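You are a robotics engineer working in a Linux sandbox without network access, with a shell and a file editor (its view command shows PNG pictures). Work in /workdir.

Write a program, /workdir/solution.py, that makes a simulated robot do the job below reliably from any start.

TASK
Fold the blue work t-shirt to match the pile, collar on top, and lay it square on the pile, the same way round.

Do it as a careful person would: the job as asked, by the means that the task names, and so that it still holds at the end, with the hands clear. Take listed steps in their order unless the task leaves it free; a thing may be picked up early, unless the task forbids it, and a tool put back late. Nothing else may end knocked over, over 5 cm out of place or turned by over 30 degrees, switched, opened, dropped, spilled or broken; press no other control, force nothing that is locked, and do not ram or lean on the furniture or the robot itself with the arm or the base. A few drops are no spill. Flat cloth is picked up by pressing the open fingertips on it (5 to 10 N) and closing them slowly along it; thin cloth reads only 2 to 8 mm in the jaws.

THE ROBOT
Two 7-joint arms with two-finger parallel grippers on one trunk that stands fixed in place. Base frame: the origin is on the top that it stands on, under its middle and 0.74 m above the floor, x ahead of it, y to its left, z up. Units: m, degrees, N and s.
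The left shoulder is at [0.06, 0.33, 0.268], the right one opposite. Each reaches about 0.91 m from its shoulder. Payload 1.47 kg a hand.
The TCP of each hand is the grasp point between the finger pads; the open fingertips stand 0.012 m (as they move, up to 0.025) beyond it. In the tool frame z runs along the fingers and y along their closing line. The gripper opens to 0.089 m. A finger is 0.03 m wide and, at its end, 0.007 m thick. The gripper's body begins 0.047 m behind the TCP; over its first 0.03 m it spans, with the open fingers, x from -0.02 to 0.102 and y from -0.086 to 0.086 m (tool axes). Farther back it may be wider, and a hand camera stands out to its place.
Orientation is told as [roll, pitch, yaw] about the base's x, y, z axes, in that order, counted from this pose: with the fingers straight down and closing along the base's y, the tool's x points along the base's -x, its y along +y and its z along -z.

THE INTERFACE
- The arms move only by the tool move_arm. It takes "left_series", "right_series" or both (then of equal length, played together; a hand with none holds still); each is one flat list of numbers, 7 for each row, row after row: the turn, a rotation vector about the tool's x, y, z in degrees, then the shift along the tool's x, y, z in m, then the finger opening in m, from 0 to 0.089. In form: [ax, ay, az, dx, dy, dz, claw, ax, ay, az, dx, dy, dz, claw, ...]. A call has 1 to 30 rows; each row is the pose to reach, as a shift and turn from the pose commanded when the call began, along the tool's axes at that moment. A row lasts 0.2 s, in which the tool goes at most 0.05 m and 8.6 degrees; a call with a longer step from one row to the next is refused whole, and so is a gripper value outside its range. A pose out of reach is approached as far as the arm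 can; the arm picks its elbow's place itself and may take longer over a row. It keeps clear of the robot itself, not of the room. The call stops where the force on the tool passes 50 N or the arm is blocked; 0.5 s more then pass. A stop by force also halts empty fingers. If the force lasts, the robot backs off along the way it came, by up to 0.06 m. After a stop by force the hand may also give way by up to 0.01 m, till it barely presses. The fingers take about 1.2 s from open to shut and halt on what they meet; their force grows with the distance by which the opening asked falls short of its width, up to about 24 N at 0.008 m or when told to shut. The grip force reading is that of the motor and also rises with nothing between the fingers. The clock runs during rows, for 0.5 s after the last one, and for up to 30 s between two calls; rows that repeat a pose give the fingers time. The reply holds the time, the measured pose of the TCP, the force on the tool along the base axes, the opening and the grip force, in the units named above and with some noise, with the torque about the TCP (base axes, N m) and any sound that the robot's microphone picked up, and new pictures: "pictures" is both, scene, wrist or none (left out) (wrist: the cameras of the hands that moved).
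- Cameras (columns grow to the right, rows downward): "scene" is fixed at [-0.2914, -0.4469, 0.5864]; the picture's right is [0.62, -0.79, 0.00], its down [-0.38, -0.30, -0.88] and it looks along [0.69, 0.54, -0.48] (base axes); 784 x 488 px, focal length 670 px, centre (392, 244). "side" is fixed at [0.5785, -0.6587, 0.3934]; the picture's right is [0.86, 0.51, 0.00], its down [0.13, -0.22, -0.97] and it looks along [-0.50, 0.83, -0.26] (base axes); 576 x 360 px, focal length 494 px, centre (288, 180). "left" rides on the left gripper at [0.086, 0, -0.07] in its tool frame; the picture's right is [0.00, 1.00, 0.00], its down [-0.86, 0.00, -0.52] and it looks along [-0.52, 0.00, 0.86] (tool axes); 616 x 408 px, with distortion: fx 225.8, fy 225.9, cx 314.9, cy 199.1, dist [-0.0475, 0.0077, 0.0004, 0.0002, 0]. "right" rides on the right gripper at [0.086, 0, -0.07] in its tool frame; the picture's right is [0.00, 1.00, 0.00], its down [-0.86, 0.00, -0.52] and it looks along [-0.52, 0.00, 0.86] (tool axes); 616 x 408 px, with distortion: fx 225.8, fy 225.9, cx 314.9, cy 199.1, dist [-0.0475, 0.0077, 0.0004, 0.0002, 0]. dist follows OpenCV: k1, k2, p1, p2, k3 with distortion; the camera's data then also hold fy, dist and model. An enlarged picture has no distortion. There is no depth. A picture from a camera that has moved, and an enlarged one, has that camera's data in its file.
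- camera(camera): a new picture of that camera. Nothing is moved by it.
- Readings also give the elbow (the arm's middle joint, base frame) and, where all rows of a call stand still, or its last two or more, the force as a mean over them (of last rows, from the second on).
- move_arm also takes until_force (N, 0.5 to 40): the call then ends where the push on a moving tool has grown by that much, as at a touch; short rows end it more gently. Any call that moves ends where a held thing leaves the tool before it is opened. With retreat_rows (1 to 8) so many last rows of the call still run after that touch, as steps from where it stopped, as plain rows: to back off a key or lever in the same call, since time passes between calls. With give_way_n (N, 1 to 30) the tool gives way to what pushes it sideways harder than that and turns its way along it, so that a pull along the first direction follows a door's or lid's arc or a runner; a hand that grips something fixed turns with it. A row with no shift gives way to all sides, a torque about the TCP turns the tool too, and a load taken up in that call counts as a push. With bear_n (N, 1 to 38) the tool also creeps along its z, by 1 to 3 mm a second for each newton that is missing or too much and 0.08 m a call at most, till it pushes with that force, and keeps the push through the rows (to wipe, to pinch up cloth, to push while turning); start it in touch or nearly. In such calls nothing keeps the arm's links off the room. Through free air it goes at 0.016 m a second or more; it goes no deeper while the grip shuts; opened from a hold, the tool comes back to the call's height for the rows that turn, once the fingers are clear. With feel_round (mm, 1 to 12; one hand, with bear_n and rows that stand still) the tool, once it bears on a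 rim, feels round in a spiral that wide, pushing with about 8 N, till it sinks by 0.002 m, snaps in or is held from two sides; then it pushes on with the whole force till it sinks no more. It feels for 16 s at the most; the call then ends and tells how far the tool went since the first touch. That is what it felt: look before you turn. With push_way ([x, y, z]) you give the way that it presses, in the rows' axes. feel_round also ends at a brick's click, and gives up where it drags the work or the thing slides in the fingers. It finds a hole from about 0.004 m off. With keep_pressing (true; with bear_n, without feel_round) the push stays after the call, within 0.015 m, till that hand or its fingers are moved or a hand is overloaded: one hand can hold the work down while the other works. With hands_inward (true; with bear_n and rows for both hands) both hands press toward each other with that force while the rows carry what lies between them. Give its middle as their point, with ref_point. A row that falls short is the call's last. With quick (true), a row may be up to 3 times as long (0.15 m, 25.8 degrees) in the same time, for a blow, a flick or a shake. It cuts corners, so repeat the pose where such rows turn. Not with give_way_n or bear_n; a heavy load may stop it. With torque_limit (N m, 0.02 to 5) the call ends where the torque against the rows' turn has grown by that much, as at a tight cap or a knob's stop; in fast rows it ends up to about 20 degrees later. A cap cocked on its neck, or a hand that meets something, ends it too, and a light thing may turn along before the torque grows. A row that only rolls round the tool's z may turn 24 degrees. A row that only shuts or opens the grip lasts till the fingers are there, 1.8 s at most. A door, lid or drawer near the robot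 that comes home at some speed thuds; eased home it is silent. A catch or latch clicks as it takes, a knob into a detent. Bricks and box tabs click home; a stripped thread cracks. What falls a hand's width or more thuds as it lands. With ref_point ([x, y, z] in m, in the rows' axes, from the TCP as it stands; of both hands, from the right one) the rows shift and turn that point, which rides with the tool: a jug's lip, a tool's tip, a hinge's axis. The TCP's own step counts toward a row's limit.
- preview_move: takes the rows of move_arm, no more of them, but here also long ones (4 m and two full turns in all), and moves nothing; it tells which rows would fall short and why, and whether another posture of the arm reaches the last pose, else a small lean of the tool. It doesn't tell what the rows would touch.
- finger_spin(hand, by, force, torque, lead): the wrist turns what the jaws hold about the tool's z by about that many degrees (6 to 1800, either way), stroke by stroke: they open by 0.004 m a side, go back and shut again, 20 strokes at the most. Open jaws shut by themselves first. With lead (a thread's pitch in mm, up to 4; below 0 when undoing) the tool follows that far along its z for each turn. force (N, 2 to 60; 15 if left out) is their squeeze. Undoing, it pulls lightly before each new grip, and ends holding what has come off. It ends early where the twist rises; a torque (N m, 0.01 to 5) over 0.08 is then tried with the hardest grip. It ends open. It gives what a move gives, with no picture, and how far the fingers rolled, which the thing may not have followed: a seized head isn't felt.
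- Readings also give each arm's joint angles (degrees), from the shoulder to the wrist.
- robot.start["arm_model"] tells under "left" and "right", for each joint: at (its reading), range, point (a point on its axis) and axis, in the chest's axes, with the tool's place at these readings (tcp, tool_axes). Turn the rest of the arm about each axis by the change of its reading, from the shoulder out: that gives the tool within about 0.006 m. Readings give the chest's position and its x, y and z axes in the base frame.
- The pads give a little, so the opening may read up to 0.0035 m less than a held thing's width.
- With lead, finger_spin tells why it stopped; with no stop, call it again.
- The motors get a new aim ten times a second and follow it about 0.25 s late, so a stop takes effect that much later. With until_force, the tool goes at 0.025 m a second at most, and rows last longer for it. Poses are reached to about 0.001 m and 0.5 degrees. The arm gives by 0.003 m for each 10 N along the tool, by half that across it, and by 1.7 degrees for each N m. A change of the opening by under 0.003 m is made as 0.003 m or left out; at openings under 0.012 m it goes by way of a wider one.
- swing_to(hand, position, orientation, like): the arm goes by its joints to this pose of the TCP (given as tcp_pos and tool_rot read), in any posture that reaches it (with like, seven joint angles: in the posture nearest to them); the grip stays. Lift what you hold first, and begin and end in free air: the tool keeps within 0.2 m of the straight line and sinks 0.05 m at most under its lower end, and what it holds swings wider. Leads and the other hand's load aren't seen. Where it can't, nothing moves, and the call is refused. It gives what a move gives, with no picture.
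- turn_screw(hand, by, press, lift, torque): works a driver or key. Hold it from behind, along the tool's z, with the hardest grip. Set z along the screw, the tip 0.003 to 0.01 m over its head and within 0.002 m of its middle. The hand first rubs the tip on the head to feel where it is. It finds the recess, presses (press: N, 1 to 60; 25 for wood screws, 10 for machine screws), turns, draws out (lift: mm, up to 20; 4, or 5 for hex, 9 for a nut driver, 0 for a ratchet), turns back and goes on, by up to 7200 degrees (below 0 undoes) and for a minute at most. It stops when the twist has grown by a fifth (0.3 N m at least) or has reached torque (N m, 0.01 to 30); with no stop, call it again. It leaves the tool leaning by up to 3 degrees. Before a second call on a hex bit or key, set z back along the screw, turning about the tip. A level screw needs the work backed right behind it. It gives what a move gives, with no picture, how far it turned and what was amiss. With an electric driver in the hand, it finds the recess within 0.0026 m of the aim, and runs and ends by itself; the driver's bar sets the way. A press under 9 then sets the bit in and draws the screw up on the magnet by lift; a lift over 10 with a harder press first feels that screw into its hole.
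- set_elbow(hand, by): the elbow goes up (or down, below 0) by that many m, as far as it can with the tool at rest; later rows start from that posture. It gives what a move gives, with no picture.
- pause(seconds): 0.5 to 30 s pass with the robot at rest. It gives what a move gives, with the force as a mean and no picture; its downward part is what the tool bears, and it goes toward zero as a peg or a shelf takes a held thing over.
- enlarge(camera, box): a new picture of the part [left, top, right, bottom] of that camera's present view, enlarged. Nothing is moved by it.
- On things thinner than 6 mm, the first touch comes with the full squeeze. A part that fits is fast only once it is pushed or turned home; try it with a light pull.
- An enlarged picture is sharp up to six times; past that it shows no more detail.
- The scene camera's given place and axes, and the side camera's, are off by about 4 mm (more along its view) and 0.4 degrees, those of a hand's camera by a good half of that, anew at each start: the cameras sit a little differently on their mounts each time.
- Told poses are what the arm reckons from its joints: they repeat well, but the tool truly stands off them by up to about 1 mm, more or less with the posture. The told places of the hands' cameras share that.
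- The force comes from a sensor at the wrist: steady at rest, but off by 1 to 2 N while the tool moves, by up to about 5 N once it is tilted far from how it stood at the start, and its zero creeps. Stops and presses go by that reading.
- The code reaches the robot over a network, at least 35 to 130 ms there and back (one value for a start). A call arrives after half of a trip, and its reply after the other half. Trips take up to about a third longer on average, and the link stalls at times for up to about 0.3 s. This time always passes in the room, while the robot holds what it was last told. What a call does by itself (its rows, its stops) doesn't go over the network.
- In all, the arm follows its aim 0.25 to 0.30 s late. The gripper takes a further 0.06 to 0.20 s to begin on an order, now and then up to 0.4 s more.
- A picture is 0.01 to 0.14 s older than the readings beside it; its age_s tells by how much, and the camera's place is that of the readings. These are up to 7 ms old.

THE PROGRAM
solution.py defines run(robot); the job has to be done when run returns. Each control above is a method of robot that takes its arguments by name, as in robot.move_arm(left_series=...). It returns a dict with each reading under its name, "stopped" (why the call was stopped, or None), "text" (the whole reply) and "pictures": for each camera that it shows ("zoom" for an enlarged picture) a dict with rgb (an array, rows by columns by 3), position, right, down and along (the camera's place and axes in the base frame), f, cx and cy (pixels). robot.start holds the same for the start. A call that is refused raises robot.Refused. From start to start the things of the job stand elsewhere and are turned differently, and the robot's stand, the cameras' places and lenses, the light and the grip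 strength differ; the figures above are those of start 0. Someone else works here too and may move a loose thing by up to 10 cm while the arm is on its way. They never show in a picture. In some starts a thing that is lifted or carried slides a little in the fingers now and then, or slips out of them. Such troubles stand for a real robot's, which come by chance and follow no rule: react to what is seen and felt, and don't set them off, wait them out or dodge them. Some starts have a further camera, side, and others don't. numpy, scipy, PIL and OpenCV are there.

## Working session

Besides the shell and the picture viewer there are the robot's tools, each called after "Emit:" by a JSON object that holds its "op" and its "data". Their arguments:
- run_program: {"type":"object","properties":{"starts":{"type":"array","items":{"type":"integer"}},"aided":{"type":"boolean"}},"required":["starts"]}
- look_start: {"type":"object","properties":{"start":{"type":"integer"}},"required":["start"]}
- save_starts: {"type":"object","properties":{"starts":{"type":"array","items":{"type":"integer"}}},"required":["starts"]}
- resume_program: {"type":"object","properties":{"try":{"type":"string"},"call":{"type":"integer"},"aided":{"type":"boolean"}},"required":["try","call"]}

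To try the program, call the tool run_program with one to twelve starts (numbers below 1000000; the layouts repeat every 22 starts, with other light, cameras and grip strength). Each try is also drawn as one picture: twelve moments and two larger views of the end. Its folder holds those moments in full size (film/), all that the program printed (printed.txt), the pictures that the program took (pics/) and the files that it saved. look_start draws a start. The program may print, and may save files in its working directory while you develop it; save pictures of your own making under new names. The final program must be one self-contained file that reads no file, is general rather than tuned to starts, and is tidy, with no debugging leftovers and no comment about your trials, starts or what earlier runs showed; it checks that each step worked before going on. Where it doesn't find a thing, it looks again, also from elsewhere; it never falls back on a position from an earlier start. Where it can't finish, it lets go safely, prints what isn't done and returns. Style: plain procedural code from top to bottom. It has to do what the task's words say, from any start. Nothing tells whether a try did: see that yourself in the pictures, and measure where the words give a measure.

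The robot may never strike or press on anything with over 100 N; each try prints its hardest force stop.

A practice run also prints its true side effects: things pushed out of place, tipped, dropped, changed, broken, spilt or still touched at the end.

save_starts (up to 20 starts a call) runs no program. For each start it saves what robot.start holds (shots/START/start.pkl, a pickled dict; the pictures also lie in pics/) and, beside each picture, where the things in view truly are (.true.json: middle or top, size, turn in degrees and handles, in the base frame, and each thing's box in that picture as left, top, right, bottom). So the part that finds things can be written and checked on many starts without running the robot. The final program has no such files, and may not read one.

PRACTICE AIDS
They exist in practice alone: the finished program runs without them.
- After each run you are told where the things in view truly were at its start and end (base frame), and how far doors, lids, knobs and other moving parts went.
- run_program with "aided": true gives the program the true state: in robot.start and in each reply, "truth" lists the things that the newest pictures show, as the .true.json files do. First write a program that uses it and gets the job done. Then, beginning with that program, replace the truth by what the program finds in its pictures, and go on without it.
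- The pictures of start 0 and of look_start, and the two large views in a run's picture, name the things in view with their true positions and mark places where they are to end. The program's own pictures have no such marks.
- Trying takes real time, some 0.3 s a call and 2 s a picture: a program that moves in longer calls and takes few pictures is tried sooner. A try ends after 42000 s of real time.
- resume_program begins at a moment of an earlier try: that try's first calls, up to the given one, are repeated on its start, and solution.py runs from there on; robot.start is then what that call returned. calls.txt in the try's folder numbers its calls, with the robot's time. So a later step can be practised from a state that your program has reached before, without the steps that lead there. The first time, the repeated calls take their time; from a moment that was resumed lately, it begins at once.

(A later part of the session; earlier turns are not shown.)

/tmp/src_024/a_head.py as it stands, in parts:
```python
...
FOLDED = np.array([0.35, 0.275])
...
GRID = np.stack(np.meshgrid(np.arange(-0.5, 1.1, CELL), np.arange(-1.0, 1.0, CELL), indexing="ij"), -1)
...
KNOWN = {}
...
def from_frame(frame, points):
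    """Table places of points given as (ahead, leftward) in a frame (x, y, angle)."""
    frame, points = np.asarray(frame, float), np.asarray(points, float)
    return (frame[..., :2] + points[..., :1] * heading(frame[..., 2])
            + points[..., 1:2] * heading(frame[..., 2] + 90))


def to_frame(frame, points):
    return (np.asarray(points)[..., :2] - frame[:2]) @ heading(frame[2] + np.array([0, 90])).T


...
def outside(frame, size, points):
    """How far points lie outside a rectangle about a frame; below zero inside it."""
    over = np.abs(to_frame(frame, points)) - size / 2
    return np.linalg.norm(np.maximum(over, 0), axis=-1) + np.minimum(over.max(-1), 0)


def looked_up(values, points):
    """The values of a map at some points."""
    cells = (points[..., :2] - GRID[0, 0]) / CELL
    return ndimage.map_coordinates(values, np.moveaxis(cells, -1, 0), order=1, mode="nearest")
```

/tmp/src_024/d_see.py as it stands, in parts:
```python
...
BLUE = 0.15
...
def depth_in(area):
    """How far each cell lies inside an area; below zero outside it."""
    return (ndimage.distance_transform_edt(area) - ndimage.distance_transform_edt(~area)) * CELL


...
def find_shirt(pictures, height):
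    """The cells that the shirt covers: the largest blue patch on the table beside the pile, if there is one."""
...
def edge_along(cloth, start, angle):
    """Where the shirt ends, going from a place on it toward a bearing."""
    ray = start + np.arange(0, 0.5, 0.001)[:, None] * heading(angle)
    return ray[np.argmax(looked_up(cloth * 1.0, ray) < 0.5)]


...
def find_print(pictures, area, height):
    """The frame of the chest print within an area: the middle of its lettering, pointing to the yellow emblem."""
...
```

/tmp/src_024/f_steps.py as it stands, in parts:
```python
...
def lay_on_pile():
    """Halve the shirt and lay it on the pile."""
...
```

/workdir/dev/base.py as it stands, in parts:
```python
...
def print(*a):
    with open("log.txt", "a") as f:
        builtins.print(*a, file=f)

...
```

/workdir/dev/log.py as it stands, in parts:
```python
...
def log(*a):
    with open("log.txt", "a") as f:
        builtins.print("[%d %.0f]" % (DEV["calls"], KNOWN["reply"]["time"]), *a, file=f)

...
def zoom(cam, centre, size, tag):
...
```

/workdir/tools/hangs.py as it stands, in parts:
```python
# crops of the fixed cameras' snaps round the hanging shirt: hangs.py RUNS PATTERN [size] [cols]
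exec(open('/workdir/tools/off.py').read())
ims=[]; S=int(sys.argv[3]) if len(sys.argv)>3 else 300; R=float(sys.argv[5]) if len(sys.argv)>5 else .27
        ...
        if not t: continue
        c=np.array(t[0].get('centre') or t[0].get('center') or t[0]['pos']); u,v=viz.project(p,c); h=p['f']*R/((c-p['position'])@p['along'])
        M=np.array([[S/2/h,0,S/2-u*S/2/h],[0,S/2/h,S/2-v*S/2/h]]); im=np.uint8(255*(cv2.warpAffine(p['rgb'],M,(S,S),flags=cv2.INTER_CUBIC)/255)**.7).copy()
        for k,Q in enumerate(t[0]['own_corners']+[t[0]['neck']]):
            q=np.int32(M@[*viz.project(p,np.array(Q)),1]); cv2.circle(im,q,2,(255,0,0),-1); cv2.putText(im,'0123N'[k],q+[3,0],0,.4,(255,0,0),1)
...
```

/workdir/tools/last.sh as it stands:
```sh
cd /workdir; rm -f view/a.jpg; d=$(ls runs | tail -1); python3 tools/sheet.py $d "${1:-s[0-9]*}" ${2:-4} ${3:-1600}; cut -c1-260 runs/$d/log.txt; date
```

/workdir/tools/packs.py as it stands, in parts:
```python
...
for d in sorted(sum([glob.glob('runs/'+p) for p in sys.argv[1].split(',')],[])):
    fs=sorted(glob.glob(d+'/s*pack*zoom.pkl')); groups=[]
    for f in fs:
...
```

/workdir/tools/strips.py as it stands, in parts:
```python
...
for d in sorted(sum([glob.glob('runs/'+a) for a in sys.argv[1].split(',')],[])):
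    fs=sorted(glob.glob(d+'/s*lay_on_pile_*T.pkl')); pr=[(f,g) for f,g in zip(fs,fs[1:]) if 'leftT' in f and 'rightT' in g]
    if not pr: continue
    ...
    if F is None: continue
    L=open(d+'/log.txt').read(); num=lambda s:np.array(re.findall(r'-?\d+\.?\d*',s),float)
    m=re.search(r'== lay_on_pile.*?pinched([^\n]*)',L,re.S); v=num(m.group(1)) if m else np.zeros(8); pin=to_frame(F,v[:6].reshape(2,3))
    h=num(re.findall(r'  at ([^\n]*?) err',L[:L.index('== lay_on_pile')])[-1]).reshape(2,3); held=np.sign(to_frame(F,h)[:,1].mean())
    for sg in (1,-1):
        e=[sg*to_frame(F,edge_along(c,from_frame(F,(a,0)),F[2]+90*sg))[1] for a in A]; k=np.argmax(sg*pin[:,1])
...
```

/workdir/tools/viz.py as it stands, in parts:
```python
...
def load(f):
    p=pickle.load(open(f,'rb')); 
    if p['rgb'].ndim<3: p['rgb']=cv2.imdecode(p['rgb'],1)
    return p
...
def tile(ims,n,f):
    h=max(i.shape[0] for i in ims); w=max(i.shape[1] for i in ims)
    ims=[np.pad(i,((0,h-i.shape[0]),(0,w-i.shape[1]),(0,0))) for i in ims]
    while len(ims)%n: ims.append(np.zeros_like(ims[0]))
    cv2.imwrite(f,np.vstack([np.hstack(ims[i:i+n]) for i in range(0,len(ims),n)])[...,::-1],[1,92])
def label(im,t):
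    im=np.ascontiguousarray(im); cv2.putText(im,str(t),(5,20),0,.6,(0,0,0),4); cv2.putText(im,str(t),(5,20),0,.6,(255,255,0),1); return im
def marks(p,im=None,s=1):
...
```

```bash
cd /workdir && cat tools/off.py && cat > tools/flare.py <<'E'
# flare of the pack's shoulders against the strip's half widths and the pinch
exec(open('/workdir/tools/off.py').read())
def raw(p,U,h):
    r=np.concatenate([U,np.full(U.shape[:-1]+(1,),h)],-1)-p['position']; d=r@p['along']
    return cv2.remap(p['rgb'],np.float32(p['cx']+p['f']*(r@p['right'])/d-.5),np.float32(p['cy']+p.get('fy',p['f'])*(r@p['down'])/d-.5),cv2.INTER_LINEAR)
num=lambda s:np.array(re.findall(r'-?\d+\.?\d*',s),float)
for d in sorted(sum([glob.glob('runs/'+a) for a in sys.argv[1].split(',')],[])):
    fs=sorted(glob.glob(d+'/s*lay_on_pile_*T.pkl')); pr=[(f,g) for f,g in zip(fs,fs[1:]) if 'leftT' in f and 'rightT' in g]
    zs=sorted(glob.glob(d+'/s*pack*zoom.pkl'))[:4]
    if not pr or not zs: continue
    P=list(map(viz.load,pr[0])); KNOWN.update(P[0]['known']); c=find_shirt(P,.008); F=find_print(P,depth_in(c)>.02,.012)
    if F is None: continue
    L=open(d+'/log.txt').read()
    m=re.search(r'== lay_on_pile.*?pinched([^\n]*)',L,re.S); v=num(m.group(1)); pin=to_frame(F,v[:6].reshape(2,3))
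    h=num(re.findall(r'  at ([^\n]*?) err',L[:L.index('== lay_on_pile')])[-1]).reshape(2,3); held=np.sign(to_frame(F,h)[:,1].mean())
    Z=[viz.load(f) for f in zs]; pile=Z[0]['known']['pile']; Z.sort(key=lambda p:np.linalg.norm(p['position'][:2]-pile[:2])); z=Z[0]
    T=lambda h:(lambda im:(im[...,2]-im[...,0])/(im[...,2]+im[...,0]+20))(raw(z,GRID,h)*1.)
    _bm=blue_map; blue_map=lambda pictures,places,height:looked_up(T(height),places)
    G=find_print([z],outside(pile,FOLDED,GRID)<-.02,.085); blue_map=_bm
    if G is None: continue
    pk=ndimage.binary_fill_holes(T(.07)>BLUE); tr=[t for t in z['truth'] or [] if t['name'].startswith('blue')]
    st=[t for p in P for t in p['truth'] or [] if t['name'].startswith('blue')]
    n0=to_frame(F,st[0]['neck']) if st else np.zeros(2); n1=to_frame(G,tr[0]['neck']) if tr else np.zeros(2)
    for sg in (1,-1):
        e=[sg*to_frame(F,edge_along(c,from_frame(F,(a,0)),F[2]+90*sg))[1] for a in (-.36,-.112,.05,.16)]; k=np.argmax(sg*pin[:,1])
        g=[sg*to_frame(G,edge_along(pk,from_frame(G,(a,0)),G[2]+90*sg))[1] for a in (-.06,.05,.16)]
        cuffs=''
        if st and tr:
            j=2+np.argmin([sg*to_frame(F,q)[1] for q in st[0]['own_corners'][2:]]); j=2 if sg<0 else 3
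            hm=0 if sg>0 else 1
            cuffs='cuff %s -> %s hem %d -> %d'%(np.int32(1000*to_frame(F,st[0]['own_corners'][j])*[1,sg]),np.int32(1000*to_frame(G,tr[0]['own_corners'][j])*[1,sg]),1000*sg*to_frame(F,st[0]['own_corners'][hm])[1],1000*sg*to_frame(G,tr[0]['own_corners'][hm])[1])
        print(d[5:].replace('start','') if sg>0 else ' '*6,'held' if sg==held else 'laid','wall' if sg>0 else 'far ',np.int32(np.round(np.array(e)*1000)),'p %3d w %.1f'%(1000*sg*pin[k,1],v[6+k]),'pack',np.int32(np.round(np.array(g)*1000)),'flare %3d'%(1000*(g[2]-sg*n1[1]-e[3]+sg*n0[1])),cuffs)
E
python3 tools/flare.py '02*'
```

```text
import sys,time,pickle,os,glob; sys.path.insert(0,'/workdir/tools')
os.environ['OPENBLAS_NUM_THREADS']='1'; os.environ['OMP_NUM_THREADS']='1'
import viz
exec(''.join(open(f).read() for f in sorted(glob.glob('/workdir/src/*.py'))))
np.set_printoptions(linewidth=200,suppress=True,precision=3)
class _R:
    class Refused(Exception): pass
def start(s=0):
    r=_R(); r.start=pickle.load(open(f'/workdir/shots/{s%22}/start.pkl','rb')); begin(r)
def pics(d,pat): return [viz.load(f) for f in sorted(glob.glob(f'/workdir/runs/{d}/{pat}.pkl'))]
def surveyed(d):
    start(int(d.split('start')[1])); P=pics(d,'s00[1-4]_survey*')
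    KNOWN['table']=find_table(P)[0]; KNOWN['space']=find_space(P); KNOWN['pile']=find_pile(P)[0]; return P
020_27 held wall [132 127 129 126] p  82 w 10.5 pack [ 74 122 139] flare  45 cuff [ 89 -66] -> [141  35] hem 76 -> 95
       laid far  [135 137 136 137] p  93 w 10.8 pack [155 153 153] flare -16 cuff [ 99 -44] -> [113  -8] hem 72 -> 49
020_45 laid wall [155 140 136 114] p  93 w 6.8 pack [ 52 123 126] flare  26 cuff [ 67 -62] -> [140  -9] hem 105 -> 91
       held far  [119 130 133 132] p  82 w 7.1 pack [152 150 156] flare   9 cuff [115 -40] -> [135  -6] hem 55 -> 39
020_46 laid wall [ 98 121 124 119] p  78 w 7.7 pack [130 130 135] flare  43 cuff [ 83 -30] -> [150  -6] hem 45 -> 106
       held far  [145 136 133 124] p  95 w 5.8 pack [134 155 173] flare  21 cuff [ 95 -62] -> [122  17] hem 75 -> 86
020_52 held wall [121 133 136 139] p  88 w 7.2 pack [127 149   0] flare -128 cuff [ 98 -44] -> [133  47] hem 55 -> 93
       laid far  [139 135 128 125] p  89 w 6.9 pack [136 134   0] flare -135 cuff [ 93 -68] -> [122 -16] hem 36 -> 17
021_22 laid wall [134 125 131 130] p  77 w 6.8 pack [126 125 138] flare  14 cuff [ 72 -63] -> [169  57] hem 65 -> 145
       held far  [154 151 149 141] p  97 w 7.2 pack [135 132 151] flare   3 cuff [109  -6] -> [182  24] hem 104 -> 48
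021_27 held wall [135 140 142 147] p  89 w 7.3 pack [ 75 128 178] flare  38 cuff [ 99 -42] -> [133  39] hem 85 -> 173
       laid far  [153 134 127 121] p  85 w 6.7 pack [154 158 150] flare  21 cuff [ 87 -70] -> [134  28] hem 73 -> 57
021_29 laid wall [124 133 137 135] p  79 w 8.1 pack [138 144 142] flare  17 cuff [ 80 -52] -> [153  15] hem 51 -> 128
       held far  [147 150 144 138] p  92 w 6.0 pack [145 151 171] flare  22 cuff [ 94 -36] -> [149  50] hem 82 -> 93
021_50 laid wall [121 118 119 113] p  68 w 7.3 pack [117 127 136] flare  21 cuff [ 72 -80] -> [135   3] hem 47 -> 67
       held far  [155 157 158 154] p 107 w 7.3 pack [158 159 164] flare  11 cuff [125   6] -> [155 102] hem 83 -> 90
022_22 held wall [116 129 139 143] p  87 w 6.8 pack [137 151 142] flare   6 cuff [126 -39] -> [167  34] hem 13 -> 43
       laid far  [112 132 132 130] p  74 w 6.8 pack [138 153 161] flare  23 cuff [ 84 -62] -> [135  -6] hem 57 -> 71
022_25 held wall [105 114 119 112] p  63 w 4.9 pack [123 121 127] flare  30 cuff [119 -82] -> [144  -1] hem -2 -> 32
       laid far  [171 156 159 155] p 111 w 7.2 pack [161 169 170] flare   0 cuff [42 52] -> [135  92] hem 130 -> 85
022_27 held wall [117 120 124 131] p  79 w 7.3 pack [ 71 117 149] flare  26 cuff [116 -69] -> [142   4] hem 77 -> 65
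       laid far  [126 141 139 139] p  80 w 6.5 pack [160 174 176] flare  28 cuff [ 82 -41] -> [161  51] hem 95 -> 82
022_29 held wall [123 124 127 129] p  85 w 4.4 pack [151 130 114] flare  31 cuff [108 -64] -> [143  -1] hem 48 -> 87
       laid far  [113 137 137 134] p  76 w 6.0 pack [140 166 183] flare   2 cuff [ 80 -45] -> [141  46] hem 65 -> 117
022_50 laid wall [105 136 137 129] p  84 w 7.6 pack [133 152 161] flare   2 cuff [ 87 -49] -> [111  31] hem 6 -> 47
       held far  [124 127 132 136] p  76 w 3.6 pack [139 133 134] flare  27 cuff [111 -41] -> [129   9] hem 5 -> -33
022_60 held wall [121 113 119 128] p  78 w 7.6 pack [ 50 130 156] flare  32 cuff [117 -67] -> [164  -4] hem 41 -> 79
       laid far  [133 135 134 129] p  88 w 7.1 pack [140 141 134] flare   0 cuff [ 89 -47] -> [108  14] hem 57 -> 68
023_23 laid wall [ 90 132 127 106] p  71 w 6.8 pack [149 154 158] flare  -2 cuff [102 -39] -> [164  54] hem 12 -> 87
       held far  [114 117 129 139] p  72 w 4.0 pack [131 131 135] flare  50 cuff [137 -62] -> [160  -9] hem 3 -> -41
023_24 laid wall [131 133 135 137] p  74 w 7.1 pack [144 135 133] flare  25 cuff [ 92 -54] -> [145  31] hem 38 -> 55
       held far  [132 128 126 122] p  65 w 6.3 pack [142 161 171] flare  19 cuff [105 -81] -> [138  13] hem 75 -> 119
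023_30 held wall [111 120 125 131] p  59 w 7.2 pack [136 143 150] flare  25 cuff [101 -64] -> [152  -5] hem 17 -> 81
       laid far  [148 139 134 130] p  87 w 6.4 pack [147 142 143] flare   6 cuff [ 86 -55] -> [123 -18] hem 74 -> 9
023_37 held wall [ 92 113 112 117] p  56 w 4.0 pack [131 122 119] flare  16 cuff [113 -43] -> [140 -29] hem -34 -> -43
       laid far  [134 137 125 131] p  76 w 6.5 pack [147 167 189] flare  43 cuff [ 91 -31] -> [153  70] hem 21 -> 22
023_39 held wall [115 129 135 140] p  70 w 6.1 pack [142 142 149] flare   3 cuff [123 -52] -> [147  10] hem -1 -> -7
       laid far  [104 142 147 136] p  76 w 4.4 pack [140 163 181] flare  50 cuff [ 87 -44] -> [147 145] hem -18 -> -32
024_24 held wall [131 136 138 145] p  83 w 7.1 pack [140 149 172] flare  33 cuff [115 -32] -> [165  16] hem 58 -> 92
       laid far  [132 128 127 125] p  69 w 7.6 pack [132 141 139] flare   7 cuff [ 82 -75] -> [124   0] hem 63 -> 36
024_25 held wall [137 136 141 141] p  77 w 7.6 pack [145 167 166] flare  22 cuff [114 -54] -> [155  63] hem 64 -> 184
       laid far  [141 137 133 127] p  81 w 6.8 pack [138 135 129] flare   4 cuff [ 84 -51] -> [121 -28] hem 52 -> 2
024_29 laid wall [133 129 132 135] p  76 w 7.2 pack [133 140 156] flare  14 cuff [ 97 -65] -> [132   0] hem 51 -> 72
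       held far  [128 132 137 140] p  75 w 8.1 pack [144 155 167] flare  33 cuff [106  -6] -> [137  34] hem 22 -> 76
024_32 laid wall [145 131 127 124] p  69 w 6.7 pack [142 147 148] flare  14 cuff [ 85 -71] -> [145   7] hem 82 -> 107
       held far  [130 134 144 150] p  79 w 4.3 pack [150 171 184] flare  43 cuff [130 -24] -> [198 175] hem 51 -> 132
024_37 held wall [144 135 146 159] p  82 w 7.2 pack [142 163 176] flare  11 cuff [122  20] -> [130  60] hem 96 -> 128
       laid far  [ 36 133 132 130] p  63 w 6.5 pack [138 136 131] flare   6 cuff [106 -62] -> [138  42] hem 15 -> 23
```

```bash
cd /workdir && ls runs/024_start23 | head -50 | tr '\n' ' '; grep -E 'emblem|==|PRINT' runs/024_start2[345]/log.txt runs/024_start29/log.txt runs/024_start3*/log.txt | cut -c1-110 | grep -E 'emblem|PRINT'; cat tools/viz.py
```

```text
calls.txt film.png known_0.pk known_104.pk known_109.pk known_12.pk known_130.pk known_135.pk known_163.pk known_33.pk known_57.pk known_62.pk known_80.pk log.txt printed.txt s001_survey_leftT.pkl s002_survey_rightT.pkl s003_survey_leftT.pkl s004_survey_rightT.pkl s005_survey_rightT.pkl s006_open_hem_leftT.pkl s007_open_hem_rightT.pkl s008_open_hem_left.pkl s009_open_hem_right.pkl s010_open_hem_z55_scene.pkl s011_open_hem_z55_side.pkl s012_lay_flat_leftT.pkl s013_lay_flat_rightT.pkl s014_lay_flat_left.pkl s015_lay_flat_right.pkl s016_lay_flat_z69_scene.pkl s017_lay_flat_z69_side.pkl s018_lay_flat_left.pkl s019_lay_flat_right.pkl s020_fold_sides_leftT.pkl s021_fold_sides_rightT.pkl s022_open_hem_leftT.pkl s023_open_hem_rightT.pkl s024_open_hem_left.pkl s025_open_hem_right.pkl s026_open_hem_z55_scene.pkl s027_open_hem_z55_side.pkl s028_lay_flat_leftT.pkl s029_lay_flat_rightT.pkl s030_lay_flat_left.pkl s031_lay_flat_right.pkl s032_lay_flat_z69_scene.pkl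 s033_lay_flat_z69_side.pkl s034_lay_flat_left.pkl s035_lay_flat_right.pkl runs/024_start23/log.txt:[38 108]   emblem_shows False
runs/024_start23/log.txt:[54 162]   emblem_shows False
runs/024_start23/log.txt:[62 180]   emblem_shows False
runs/024_start23/log.txt:[62 180] PRINT Setback in fold_sides: the back is on top
runs/024_start23/log.txt:[85 250]   emblem_shows False
runs/024_start23/log.txt:[101 309]   emblem_shows False
runs/024_start23/log.txt:[109 323] PRINT Setback in fold_sides: the shirt does not lie flat
runs/024_start23/log.txt:[111 323]   emblem_shows False
runs/024_start23/log.txt:[127 381]   emblem_shows False
runs/024_start23/log.txt:[135 397] PRINT Setback in fold_sides: the shirt does not lie flat
runs/024_start23/log.txt:[137 397]   emblem_shows False
runs/024_start23/log.txt:[151 460] PRINT Setback in lay_flat: a move was stopped: stopped in row 12 (right han
runs/024_start23/log.txt:[168 486]   emblem_shows False
runs/024_start23/log.txt:[168 486] PRINT Setback in lay_flat: the hem does not lie open
runs/024_start23/log.txt:[168 486] PRINT Not done: Hang the shirt from its sleeves and lay it down with its he
runs/024_start24/log.txt:[38 101]   emblem_shows False
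runs/024_start24/log.txt:[54 156]   emblem_shows True
runs/024_start25/log.txt:[36 97]   emblem_shows True
runs/024_start25/log.txt:[52 155]   emblem_shows True
runs/024_start29/log.txt:[38 100]   emblem_shows True
runs/024_start29/log.txt:[54 157]   emblem_shows True
runs/024_start32/log.txt:[38 100]   emblem_shows True
runs/024_start32/log.txt:[54 154]   emblem_shows True
runs/024_start37/log.txt:[38 108]   emblem_shows True
runs/024_start37/log.txt:[54 156]   emblem_shows False
import pickle, numpy as np, cv2, glob
def load(f):
    p=pickle.load(open(f,'rb')); 
    if p['rgb'].ndim<3: p['rgb']=cv2.imdecode(p['rgb'],1)
    return p
def project(p,P):
    d=np.asarray(P)-p['position']; z=d@p['along']; x=(d@p['right'])/np.maximum(z,1e-6); y=(d@p['down'])/np.maximum(z,1e-6)
    bad=(z<=0.01)|(x*x+y*y>4)
    if 'dist' in p:
        k1,k2,p1,p2,k3=p['dist']; r=np.minimum(x*x+y*y,9); g=1+k1*r+k2*r*r+k3*r**3
        x,y=x*g+2*p1*x*y+p2*(r+2*x*x), y*g+p1*(r+2*y*y)+2*p2*x*y
    u=p['cx']+p['f']*x; v=p['cy']+p.get('fy',p['f'])*y
    return np.where(bad,-1e4,u),np.where(bad,-1e4,v)
def ortho(p,x0=-0.45,x1=1.0,y0=-0.9,y1=0.9,res=0.004,z=0.0,grid=0.1):
    X,Y=np.meshgrid(np.arange(x1,x0,-res),np.arange(y1,y0,-res),indexing='ij')
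    u,v=project(p,np.stack([X,Y,np.full_like(X,z)],-1))
    im=cv2.remap(p['rgb'],(u-.5).astype('f4'),(v-.5).astype('f4'),cv2.INTER_CUBIC)
    if grid:
        for x in np.arange(np.ceil(x0/grid)*grid,x1,grid):
            for y in np.arange(np.ceil(y0/grid)*grid,y1,grid):
                cv2.circle(im,(int(round((y1-y)/res)),int(round((x1-x)/res))),2 if abs(x)<1e-6 or abs(y)<1e-6 else 1,(255,0,0),-1)
    return im
def tile(ims,n,f):
    h=max(i.shape[0] for i in ims); w=max(i.shape[1] for i in ims)
    ims=[np.pad(i,((0,h-i.shape[0]),(0,w-i.shape[1]),(0,0))) for i in ims]
    while len(ims)%n: ims.append(np.zeros_like(ims[0]))
    cv2.imwrite(f,np.vstack([np.hstack(ims[i:i+n]) for i in range(0,len(ims),n)])[...,::-1],[1,92])
def label(im,t):
    im=np.ascontiguousarray(im); cv2.putText(im,str(t),(5,20),0,.6,(0,0,0),4); cv2.putText(im,str(t),(5,20),0,.6,(255,255,0),1); return im
def marks(p,im=None,s=1):
    im=p['rgb'].copy() if im is None else im
    for t in p.get('truth') or []:
        if t['name'].startswith('blue'):
            for k,P in enumerate(t['own_corners']+[t['neck']]):
                u,v=project(p,np.array(P)); c=(int(u*s),int(v*s))
                cv2.circle(im,c,3,(255,0,0),-1); cv2.putText(im,'0123N'[k],(c[0]+4,c[1]),0,.5,(255,0,0),1)
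    return im
```

```bash
cd /workdir && python3 - <<'E'
import sys; sys.path.insert(0,'tools')
import viz,glob,cv2,numpy as np
ims=[]
for d,ns in (('024_start23',(12,13,18,19,20,21)),('024_start37',(12,13,18,19,20,21))):
    for n in ns:
        f=glob.glob(f'runs/{d}/s{n:03d}*')[0]; p=viz.load(f)
        ims.append(viz.label(np.uint8(255*(viz.marks(p)/255)**.8),f[5:-4]))
viz.tile(ims,3,'view/a.jpg')
E
```

```text
(no output)
```

View /workdir/view/a.jpg

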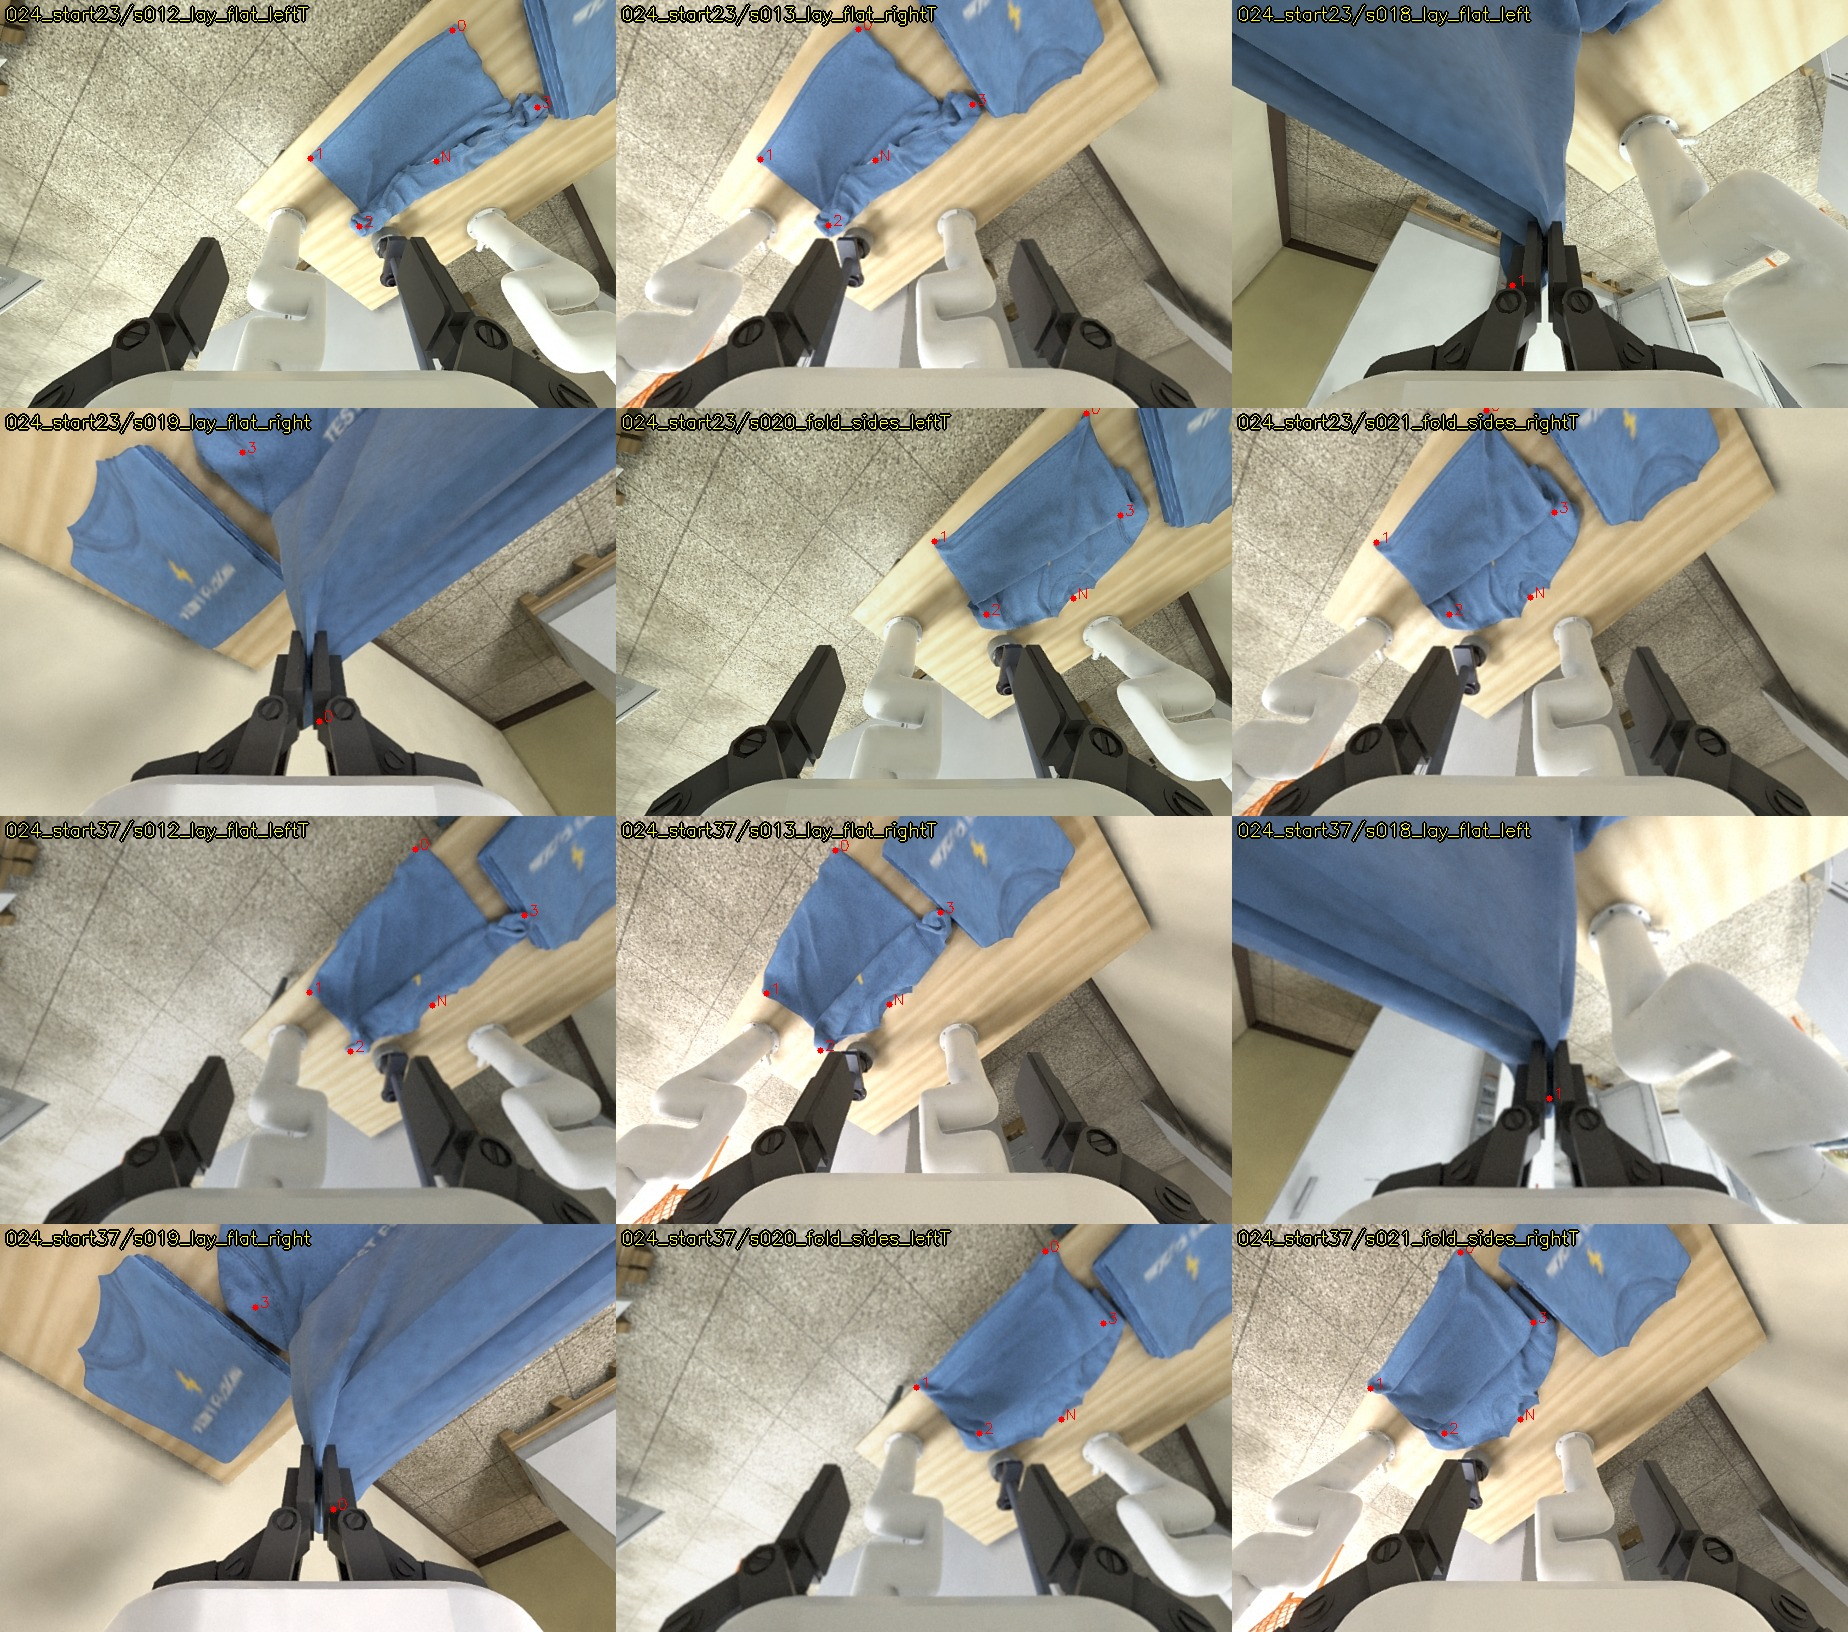

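```bash
cd /workdir && for d in 020_start60 023_start39 024_start23; do echo $d; grep -B7 -A1 -E 'STOPPED|does not hold' runs/$d/log.txt | cut -c1-260 | head -14; done; grep -h 'pinched' runs/02[34]*/log.txt | awk '{print $(NF-1),$NF}' | paste - - - - | head -14
```

```text
020_start60
[55 137]  plans 24 9.9s [90, 112, 144, 160] [  0.316   0.032 125.   ]
[58 173]  at [ 0.308 -0.246  0.129] [ 0.51  -0.048  0.131] err [0.004 0.003] dq [8. 1.] w [88.8 88.8] F [0. 0.]
[59 173]   !! preview_move every row is in reach 
[59 173]   shortfall 0.0
[62 176]  at [ 0.313 -0.244  0.007] [ 0.509 -0.044  0.008] err [0.001 0.001] dq [6. 1.] w [40.5 40.5] F [1. 0.]
[63 184]  pinched [ 0.314 -0.246  0.004] [ 0.51  -0.043  0.003] [4.1 4.8]
[64 190]  at [0.08  0.23  0.505] [ 0.417 -0.248  0.507] err [0.003 0.004] dq [8. 1.] w [3.6 4.3] F [6. 6.]
[68 193] STOPPED move_arm stopped in row 8 (right hand): the held thing left the tool; the commanded pose is now the measured one [ 114.  -40.  -58.  123.  -16.  146. -152.] [18.  7.  2. 84. -2. 89. 75.]
[68 193] Traceback (most recent call last):
023_start39
[41 108]  at [0.165 0.039 0.128] [ 0.324 -0.333  0.127] err [0.001 0.002] dq [1. 2.] w [88.7 88.7] F [0. 0.]
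[42 108]   !! preview_move every row is in reach 
[42 108]   shortfall 0.0
[45 110]  at [0.162 0.041 0.008] [ 0.325 -0.332  0.009] err [0.    0.001] dq [3. 3.] w [40.1 40.5] F [0. 0.]
[46 118]  pinched [0.163 0.04  0.003] [ 0.325 -0.332  0.003] [2.1 2.9]
[47 119]  at [0.184 0.057 0.138] [ 0.332 -0.325  0.137] err [0.002 0.003] dq [3. 2.] w [2.1 2.5] F [1. 0.]
[48 125]  at [0.636 0.264 0.695] [ 0.532 -0.126  0.697] err [0.003 0.004] dq [5. 3.] w [1.1 2.5] F [4. 1.]
[48 125] PRINT Setback in lay_flat: the left hand does not hold the cloth
[49 127] STOPPED move_arm stopped in row 7 (left hand): the held thing left the tool; the commanded pose is now the measured one [ 22. -19.  12.  90. -19.  94.  78.] [  8. -26.   2.  96.   8.  86. -37.]
[49 127] PRINT Setback in lay_flat: a move was stopped: stopped in row 7 (left hand): the held thing left the tool; the commanded pose is now the measured one
024_start23
[141 436]   shortfall 0.0
[144 438]  at [0.154 0.03  0.008] [ 0.26  -0.278  0.008] err [0.    0.002] dq [2. 0.] w [50. 50.] F [0. 2.]
[145 447]  pinched [0.154 0.029 0.004] [ 0.26  -0.278  0.006] [4.8 4.8]
[146 449]  at [0.167 0.041 0.137] [ 0.275 -0.273  0.136] err [0.003 0.003] dq [2. 1.] w [4.4 4.4] F [2. 1.]
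[147 454]  at [0.48  0.197 0.693] [ 0.616 -0.163  0.694] err [0.003 0.008] dq [4. 4.] w [4.4 4.4] F [6. 6.]
[148 456]   stop stopped in row 8 (left hand): the force on the tool changed 
[148 456]  taut 0.383 -> 0.390 lean [39. 61.] w [4.4 4.4] dF [1.  0.9]
[151 460] STOPPED move_arm stopped in row 12 (right hand): the held thing left the tool; the commanded pose is now the measured one [ 32. -20.  12. 109.  10. 111.  20.] [ -2. -31.  11. 118.   4.  96.  33.]
[151 460] PRINT Setback in lay_flat: a move was stopped: stopped in row 12 (right hand): the held thing left the tool; the commanded pose is now the measured one
[5.6 3.6]	[2.4 3.6]	4. ]	[4. 6.8]
[4. 4.4]	[2.7 2.1]	4. ]	[7.1 6.3]
4. ]	[3.6 2.8]	[3.6 3.6]	[6.4 7.2]
[4.3 3.2]	[3.5 3.5]	[4.3 3.2]	[5.1 7.6]
[6.8 3.6]	[3.2 3.6]	4. ]	4. ]
[4. 5.1]	[2.1 2.9]	[4. 6.5]	[3.2 3.2]
4. ]	[6.1 4.4]	[4. 3.6]	4. ]
[5.2 6.4]	[3.6 3.6]	[4. 4.]	[4.8 4.8]
[3.2 3.6]	[3.6 4.4]	[4.8 4.4]	[7.1 7.6]
[4.9 4.2]	3. ]	[3.4 4.2]	[6.8 7.6]
[3.2 4.4]	[5.2 3.6]	[4.4 4.4]	[7.2 8.1]
[4.1 3.5]	[4.3 3.2]	[4.3 4.1]	[4.3 6.7]
4. ]	4. ]	[5.2 3.6]	[6.5 7.2]
```

```bash
cd /workdir && cat tools/p2dir.py | head -30; python3 - <<'E'
import json,glob,numpy as np
np.set_printoptions(precision=2,suppress=True,linewidth=200)
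for s in range(22):
    T=[t for f in glob.glob(f'shots/{s}/**/*.true.json',recursive=True) for t in (lambda j:j if isinstance(j,list) else j.get('things',j.get('truth',[])))(json.load(open(f)))]
    b=[t for t in T if t['name'].startswith('blue')]; p=[t for t in T if t['name'].startswith('folded')]
    if not b: print(s,'none'); continue
    c=np.array(b[0]['own_corners'])[:,:2]; d=c[2]-c[3]; n=np.array(b[0]['neck'])[:2]-c[:2].mean(0)
    print(s,'cuff line %.0f len %.2f'%(np.degrees(np.arctan2(d[1],d[0])),np.linalg.norm(d)),'collar dir %.0f len %.2f'%(np.degrees(np.arctan2(n[1],n[0])),np.linalg.norm(n)),'pile',round(p[0]['yaw']+90) if p else None)
E
```

```text
exec(open('/workdir/tools/off.py').read())
num=lambda s:np.array(re.findall(r'-?\d+\.?\d*',s),float)
for d in sorted(sum([glob.glob('runs/'+a) for a in sys.argv[1].split(',')],[])):
    L=open(d+'/log.txt').read(); m=re.search(r'== lay_flat.*?pinched([^\n]*)',L,re.S)
    if not m: continue
    v=num(m.group(1)); pin=v[:6].reshape(2,3); t=re.search(r'== lay_flat.*?taut[^\n]*w (\[[^\]]*\])',L,re.S)
    for i,h in enumerate(HANDS):
        fs=sorted(glob.glob(d+'/s*_lay_flat_%s.pkl'%h))
        if not fs: continue
        p=viz.load(fs[0]); tr=[t for t in p['truth'] or [] if t['name'].startswith('blue')]
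        line=bearing(pin[0]-pin[1]); 
        if not tr: continue
        C=np.array(tr[0]['own_corners'])[:2,:2]; c=C[np.linalg.norm(C-pin[i,:2],axis=1).argmin()]
        out=heading(line)*(1-2*i); N=np.array(tr[0]['neck'][:2]); dn=heading(line+90); dn=dn*np.sign(dn@(c-N))
        ang=abs(wrapped(2*(bearing(np.array(p['right']))-bearing(out+dn))))/2
        print(d[5:],h[0],'close-vs-diagonal %2d'%ang,'corner side %2d hem %2d'%(1000*(c-pin[i,:2])@out,1000*(c-pin[i,:2])@dn),'w',v[6+i],num(t.group(1))[i] if t else '')
0 cuff line 117 len 0.61 collar dir -169 len 0.09 pile None
1 cuff line 148 len 0.61 collar dir -160 len 0.02 pile 217
2 cuff line -79 len 0.60 collar dir -5 len 0.11 pile -5
3 cuff line 94 len 0.61 collar dir 153 len 0.09 pile 185
4 cuff line 119 len 0.62 collar dir 180 len 0.04 pile 178
5 cuff line 152 len 0.60 collar dir -136 len 0.10 pile 232
6 cuff line 94 len 0.61 collar dir 164 len 0.09 pile None
7 cuff line -81 len 0.59 collar dir -13 len 0.08 pile None
8 cuff line 76 len 0.61 collar dir 150 len 0.09 pile 188
9 cuff line 131 len 0.61 collar dir 179 len 0.03 pile 224
10 cuff line 76 len 0.61 collar dir 128 len 0.05 pile None
11 cuff line 139 len 0.60 collar dir -164 len 0.08 pile 219
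12 cuff line 148 len 0.60 collar dir -138 len 0.11 pile 218
13 cuff line 104 len 0.62 collar dir 177 len 0.09 pile 175
14 cuff line 110 len 0.61 collar dir -178 len 0.09 pile 178
15 cuff line 151 len 0.62 collar dir -140 len 0.03 pile 230
16 cuff line 116 len 0.62 collar dir 140 len 0.03 pile 214
17 cuff line -106 len 0.61 collar dir -63 len 0.05 pile 5
18 cuff line 144 len 0.61 collar dir -171 len 0.02 pile None
19 cuff line 149 len 0.61 collar dir -138 len 0.10 pile 229
20 cuff line 117 len 0.61 collar dir -171 len 0.10 pile 189
21 cuff line 148 len 0.60 collar dir -149 len 0.09 pile 213
```

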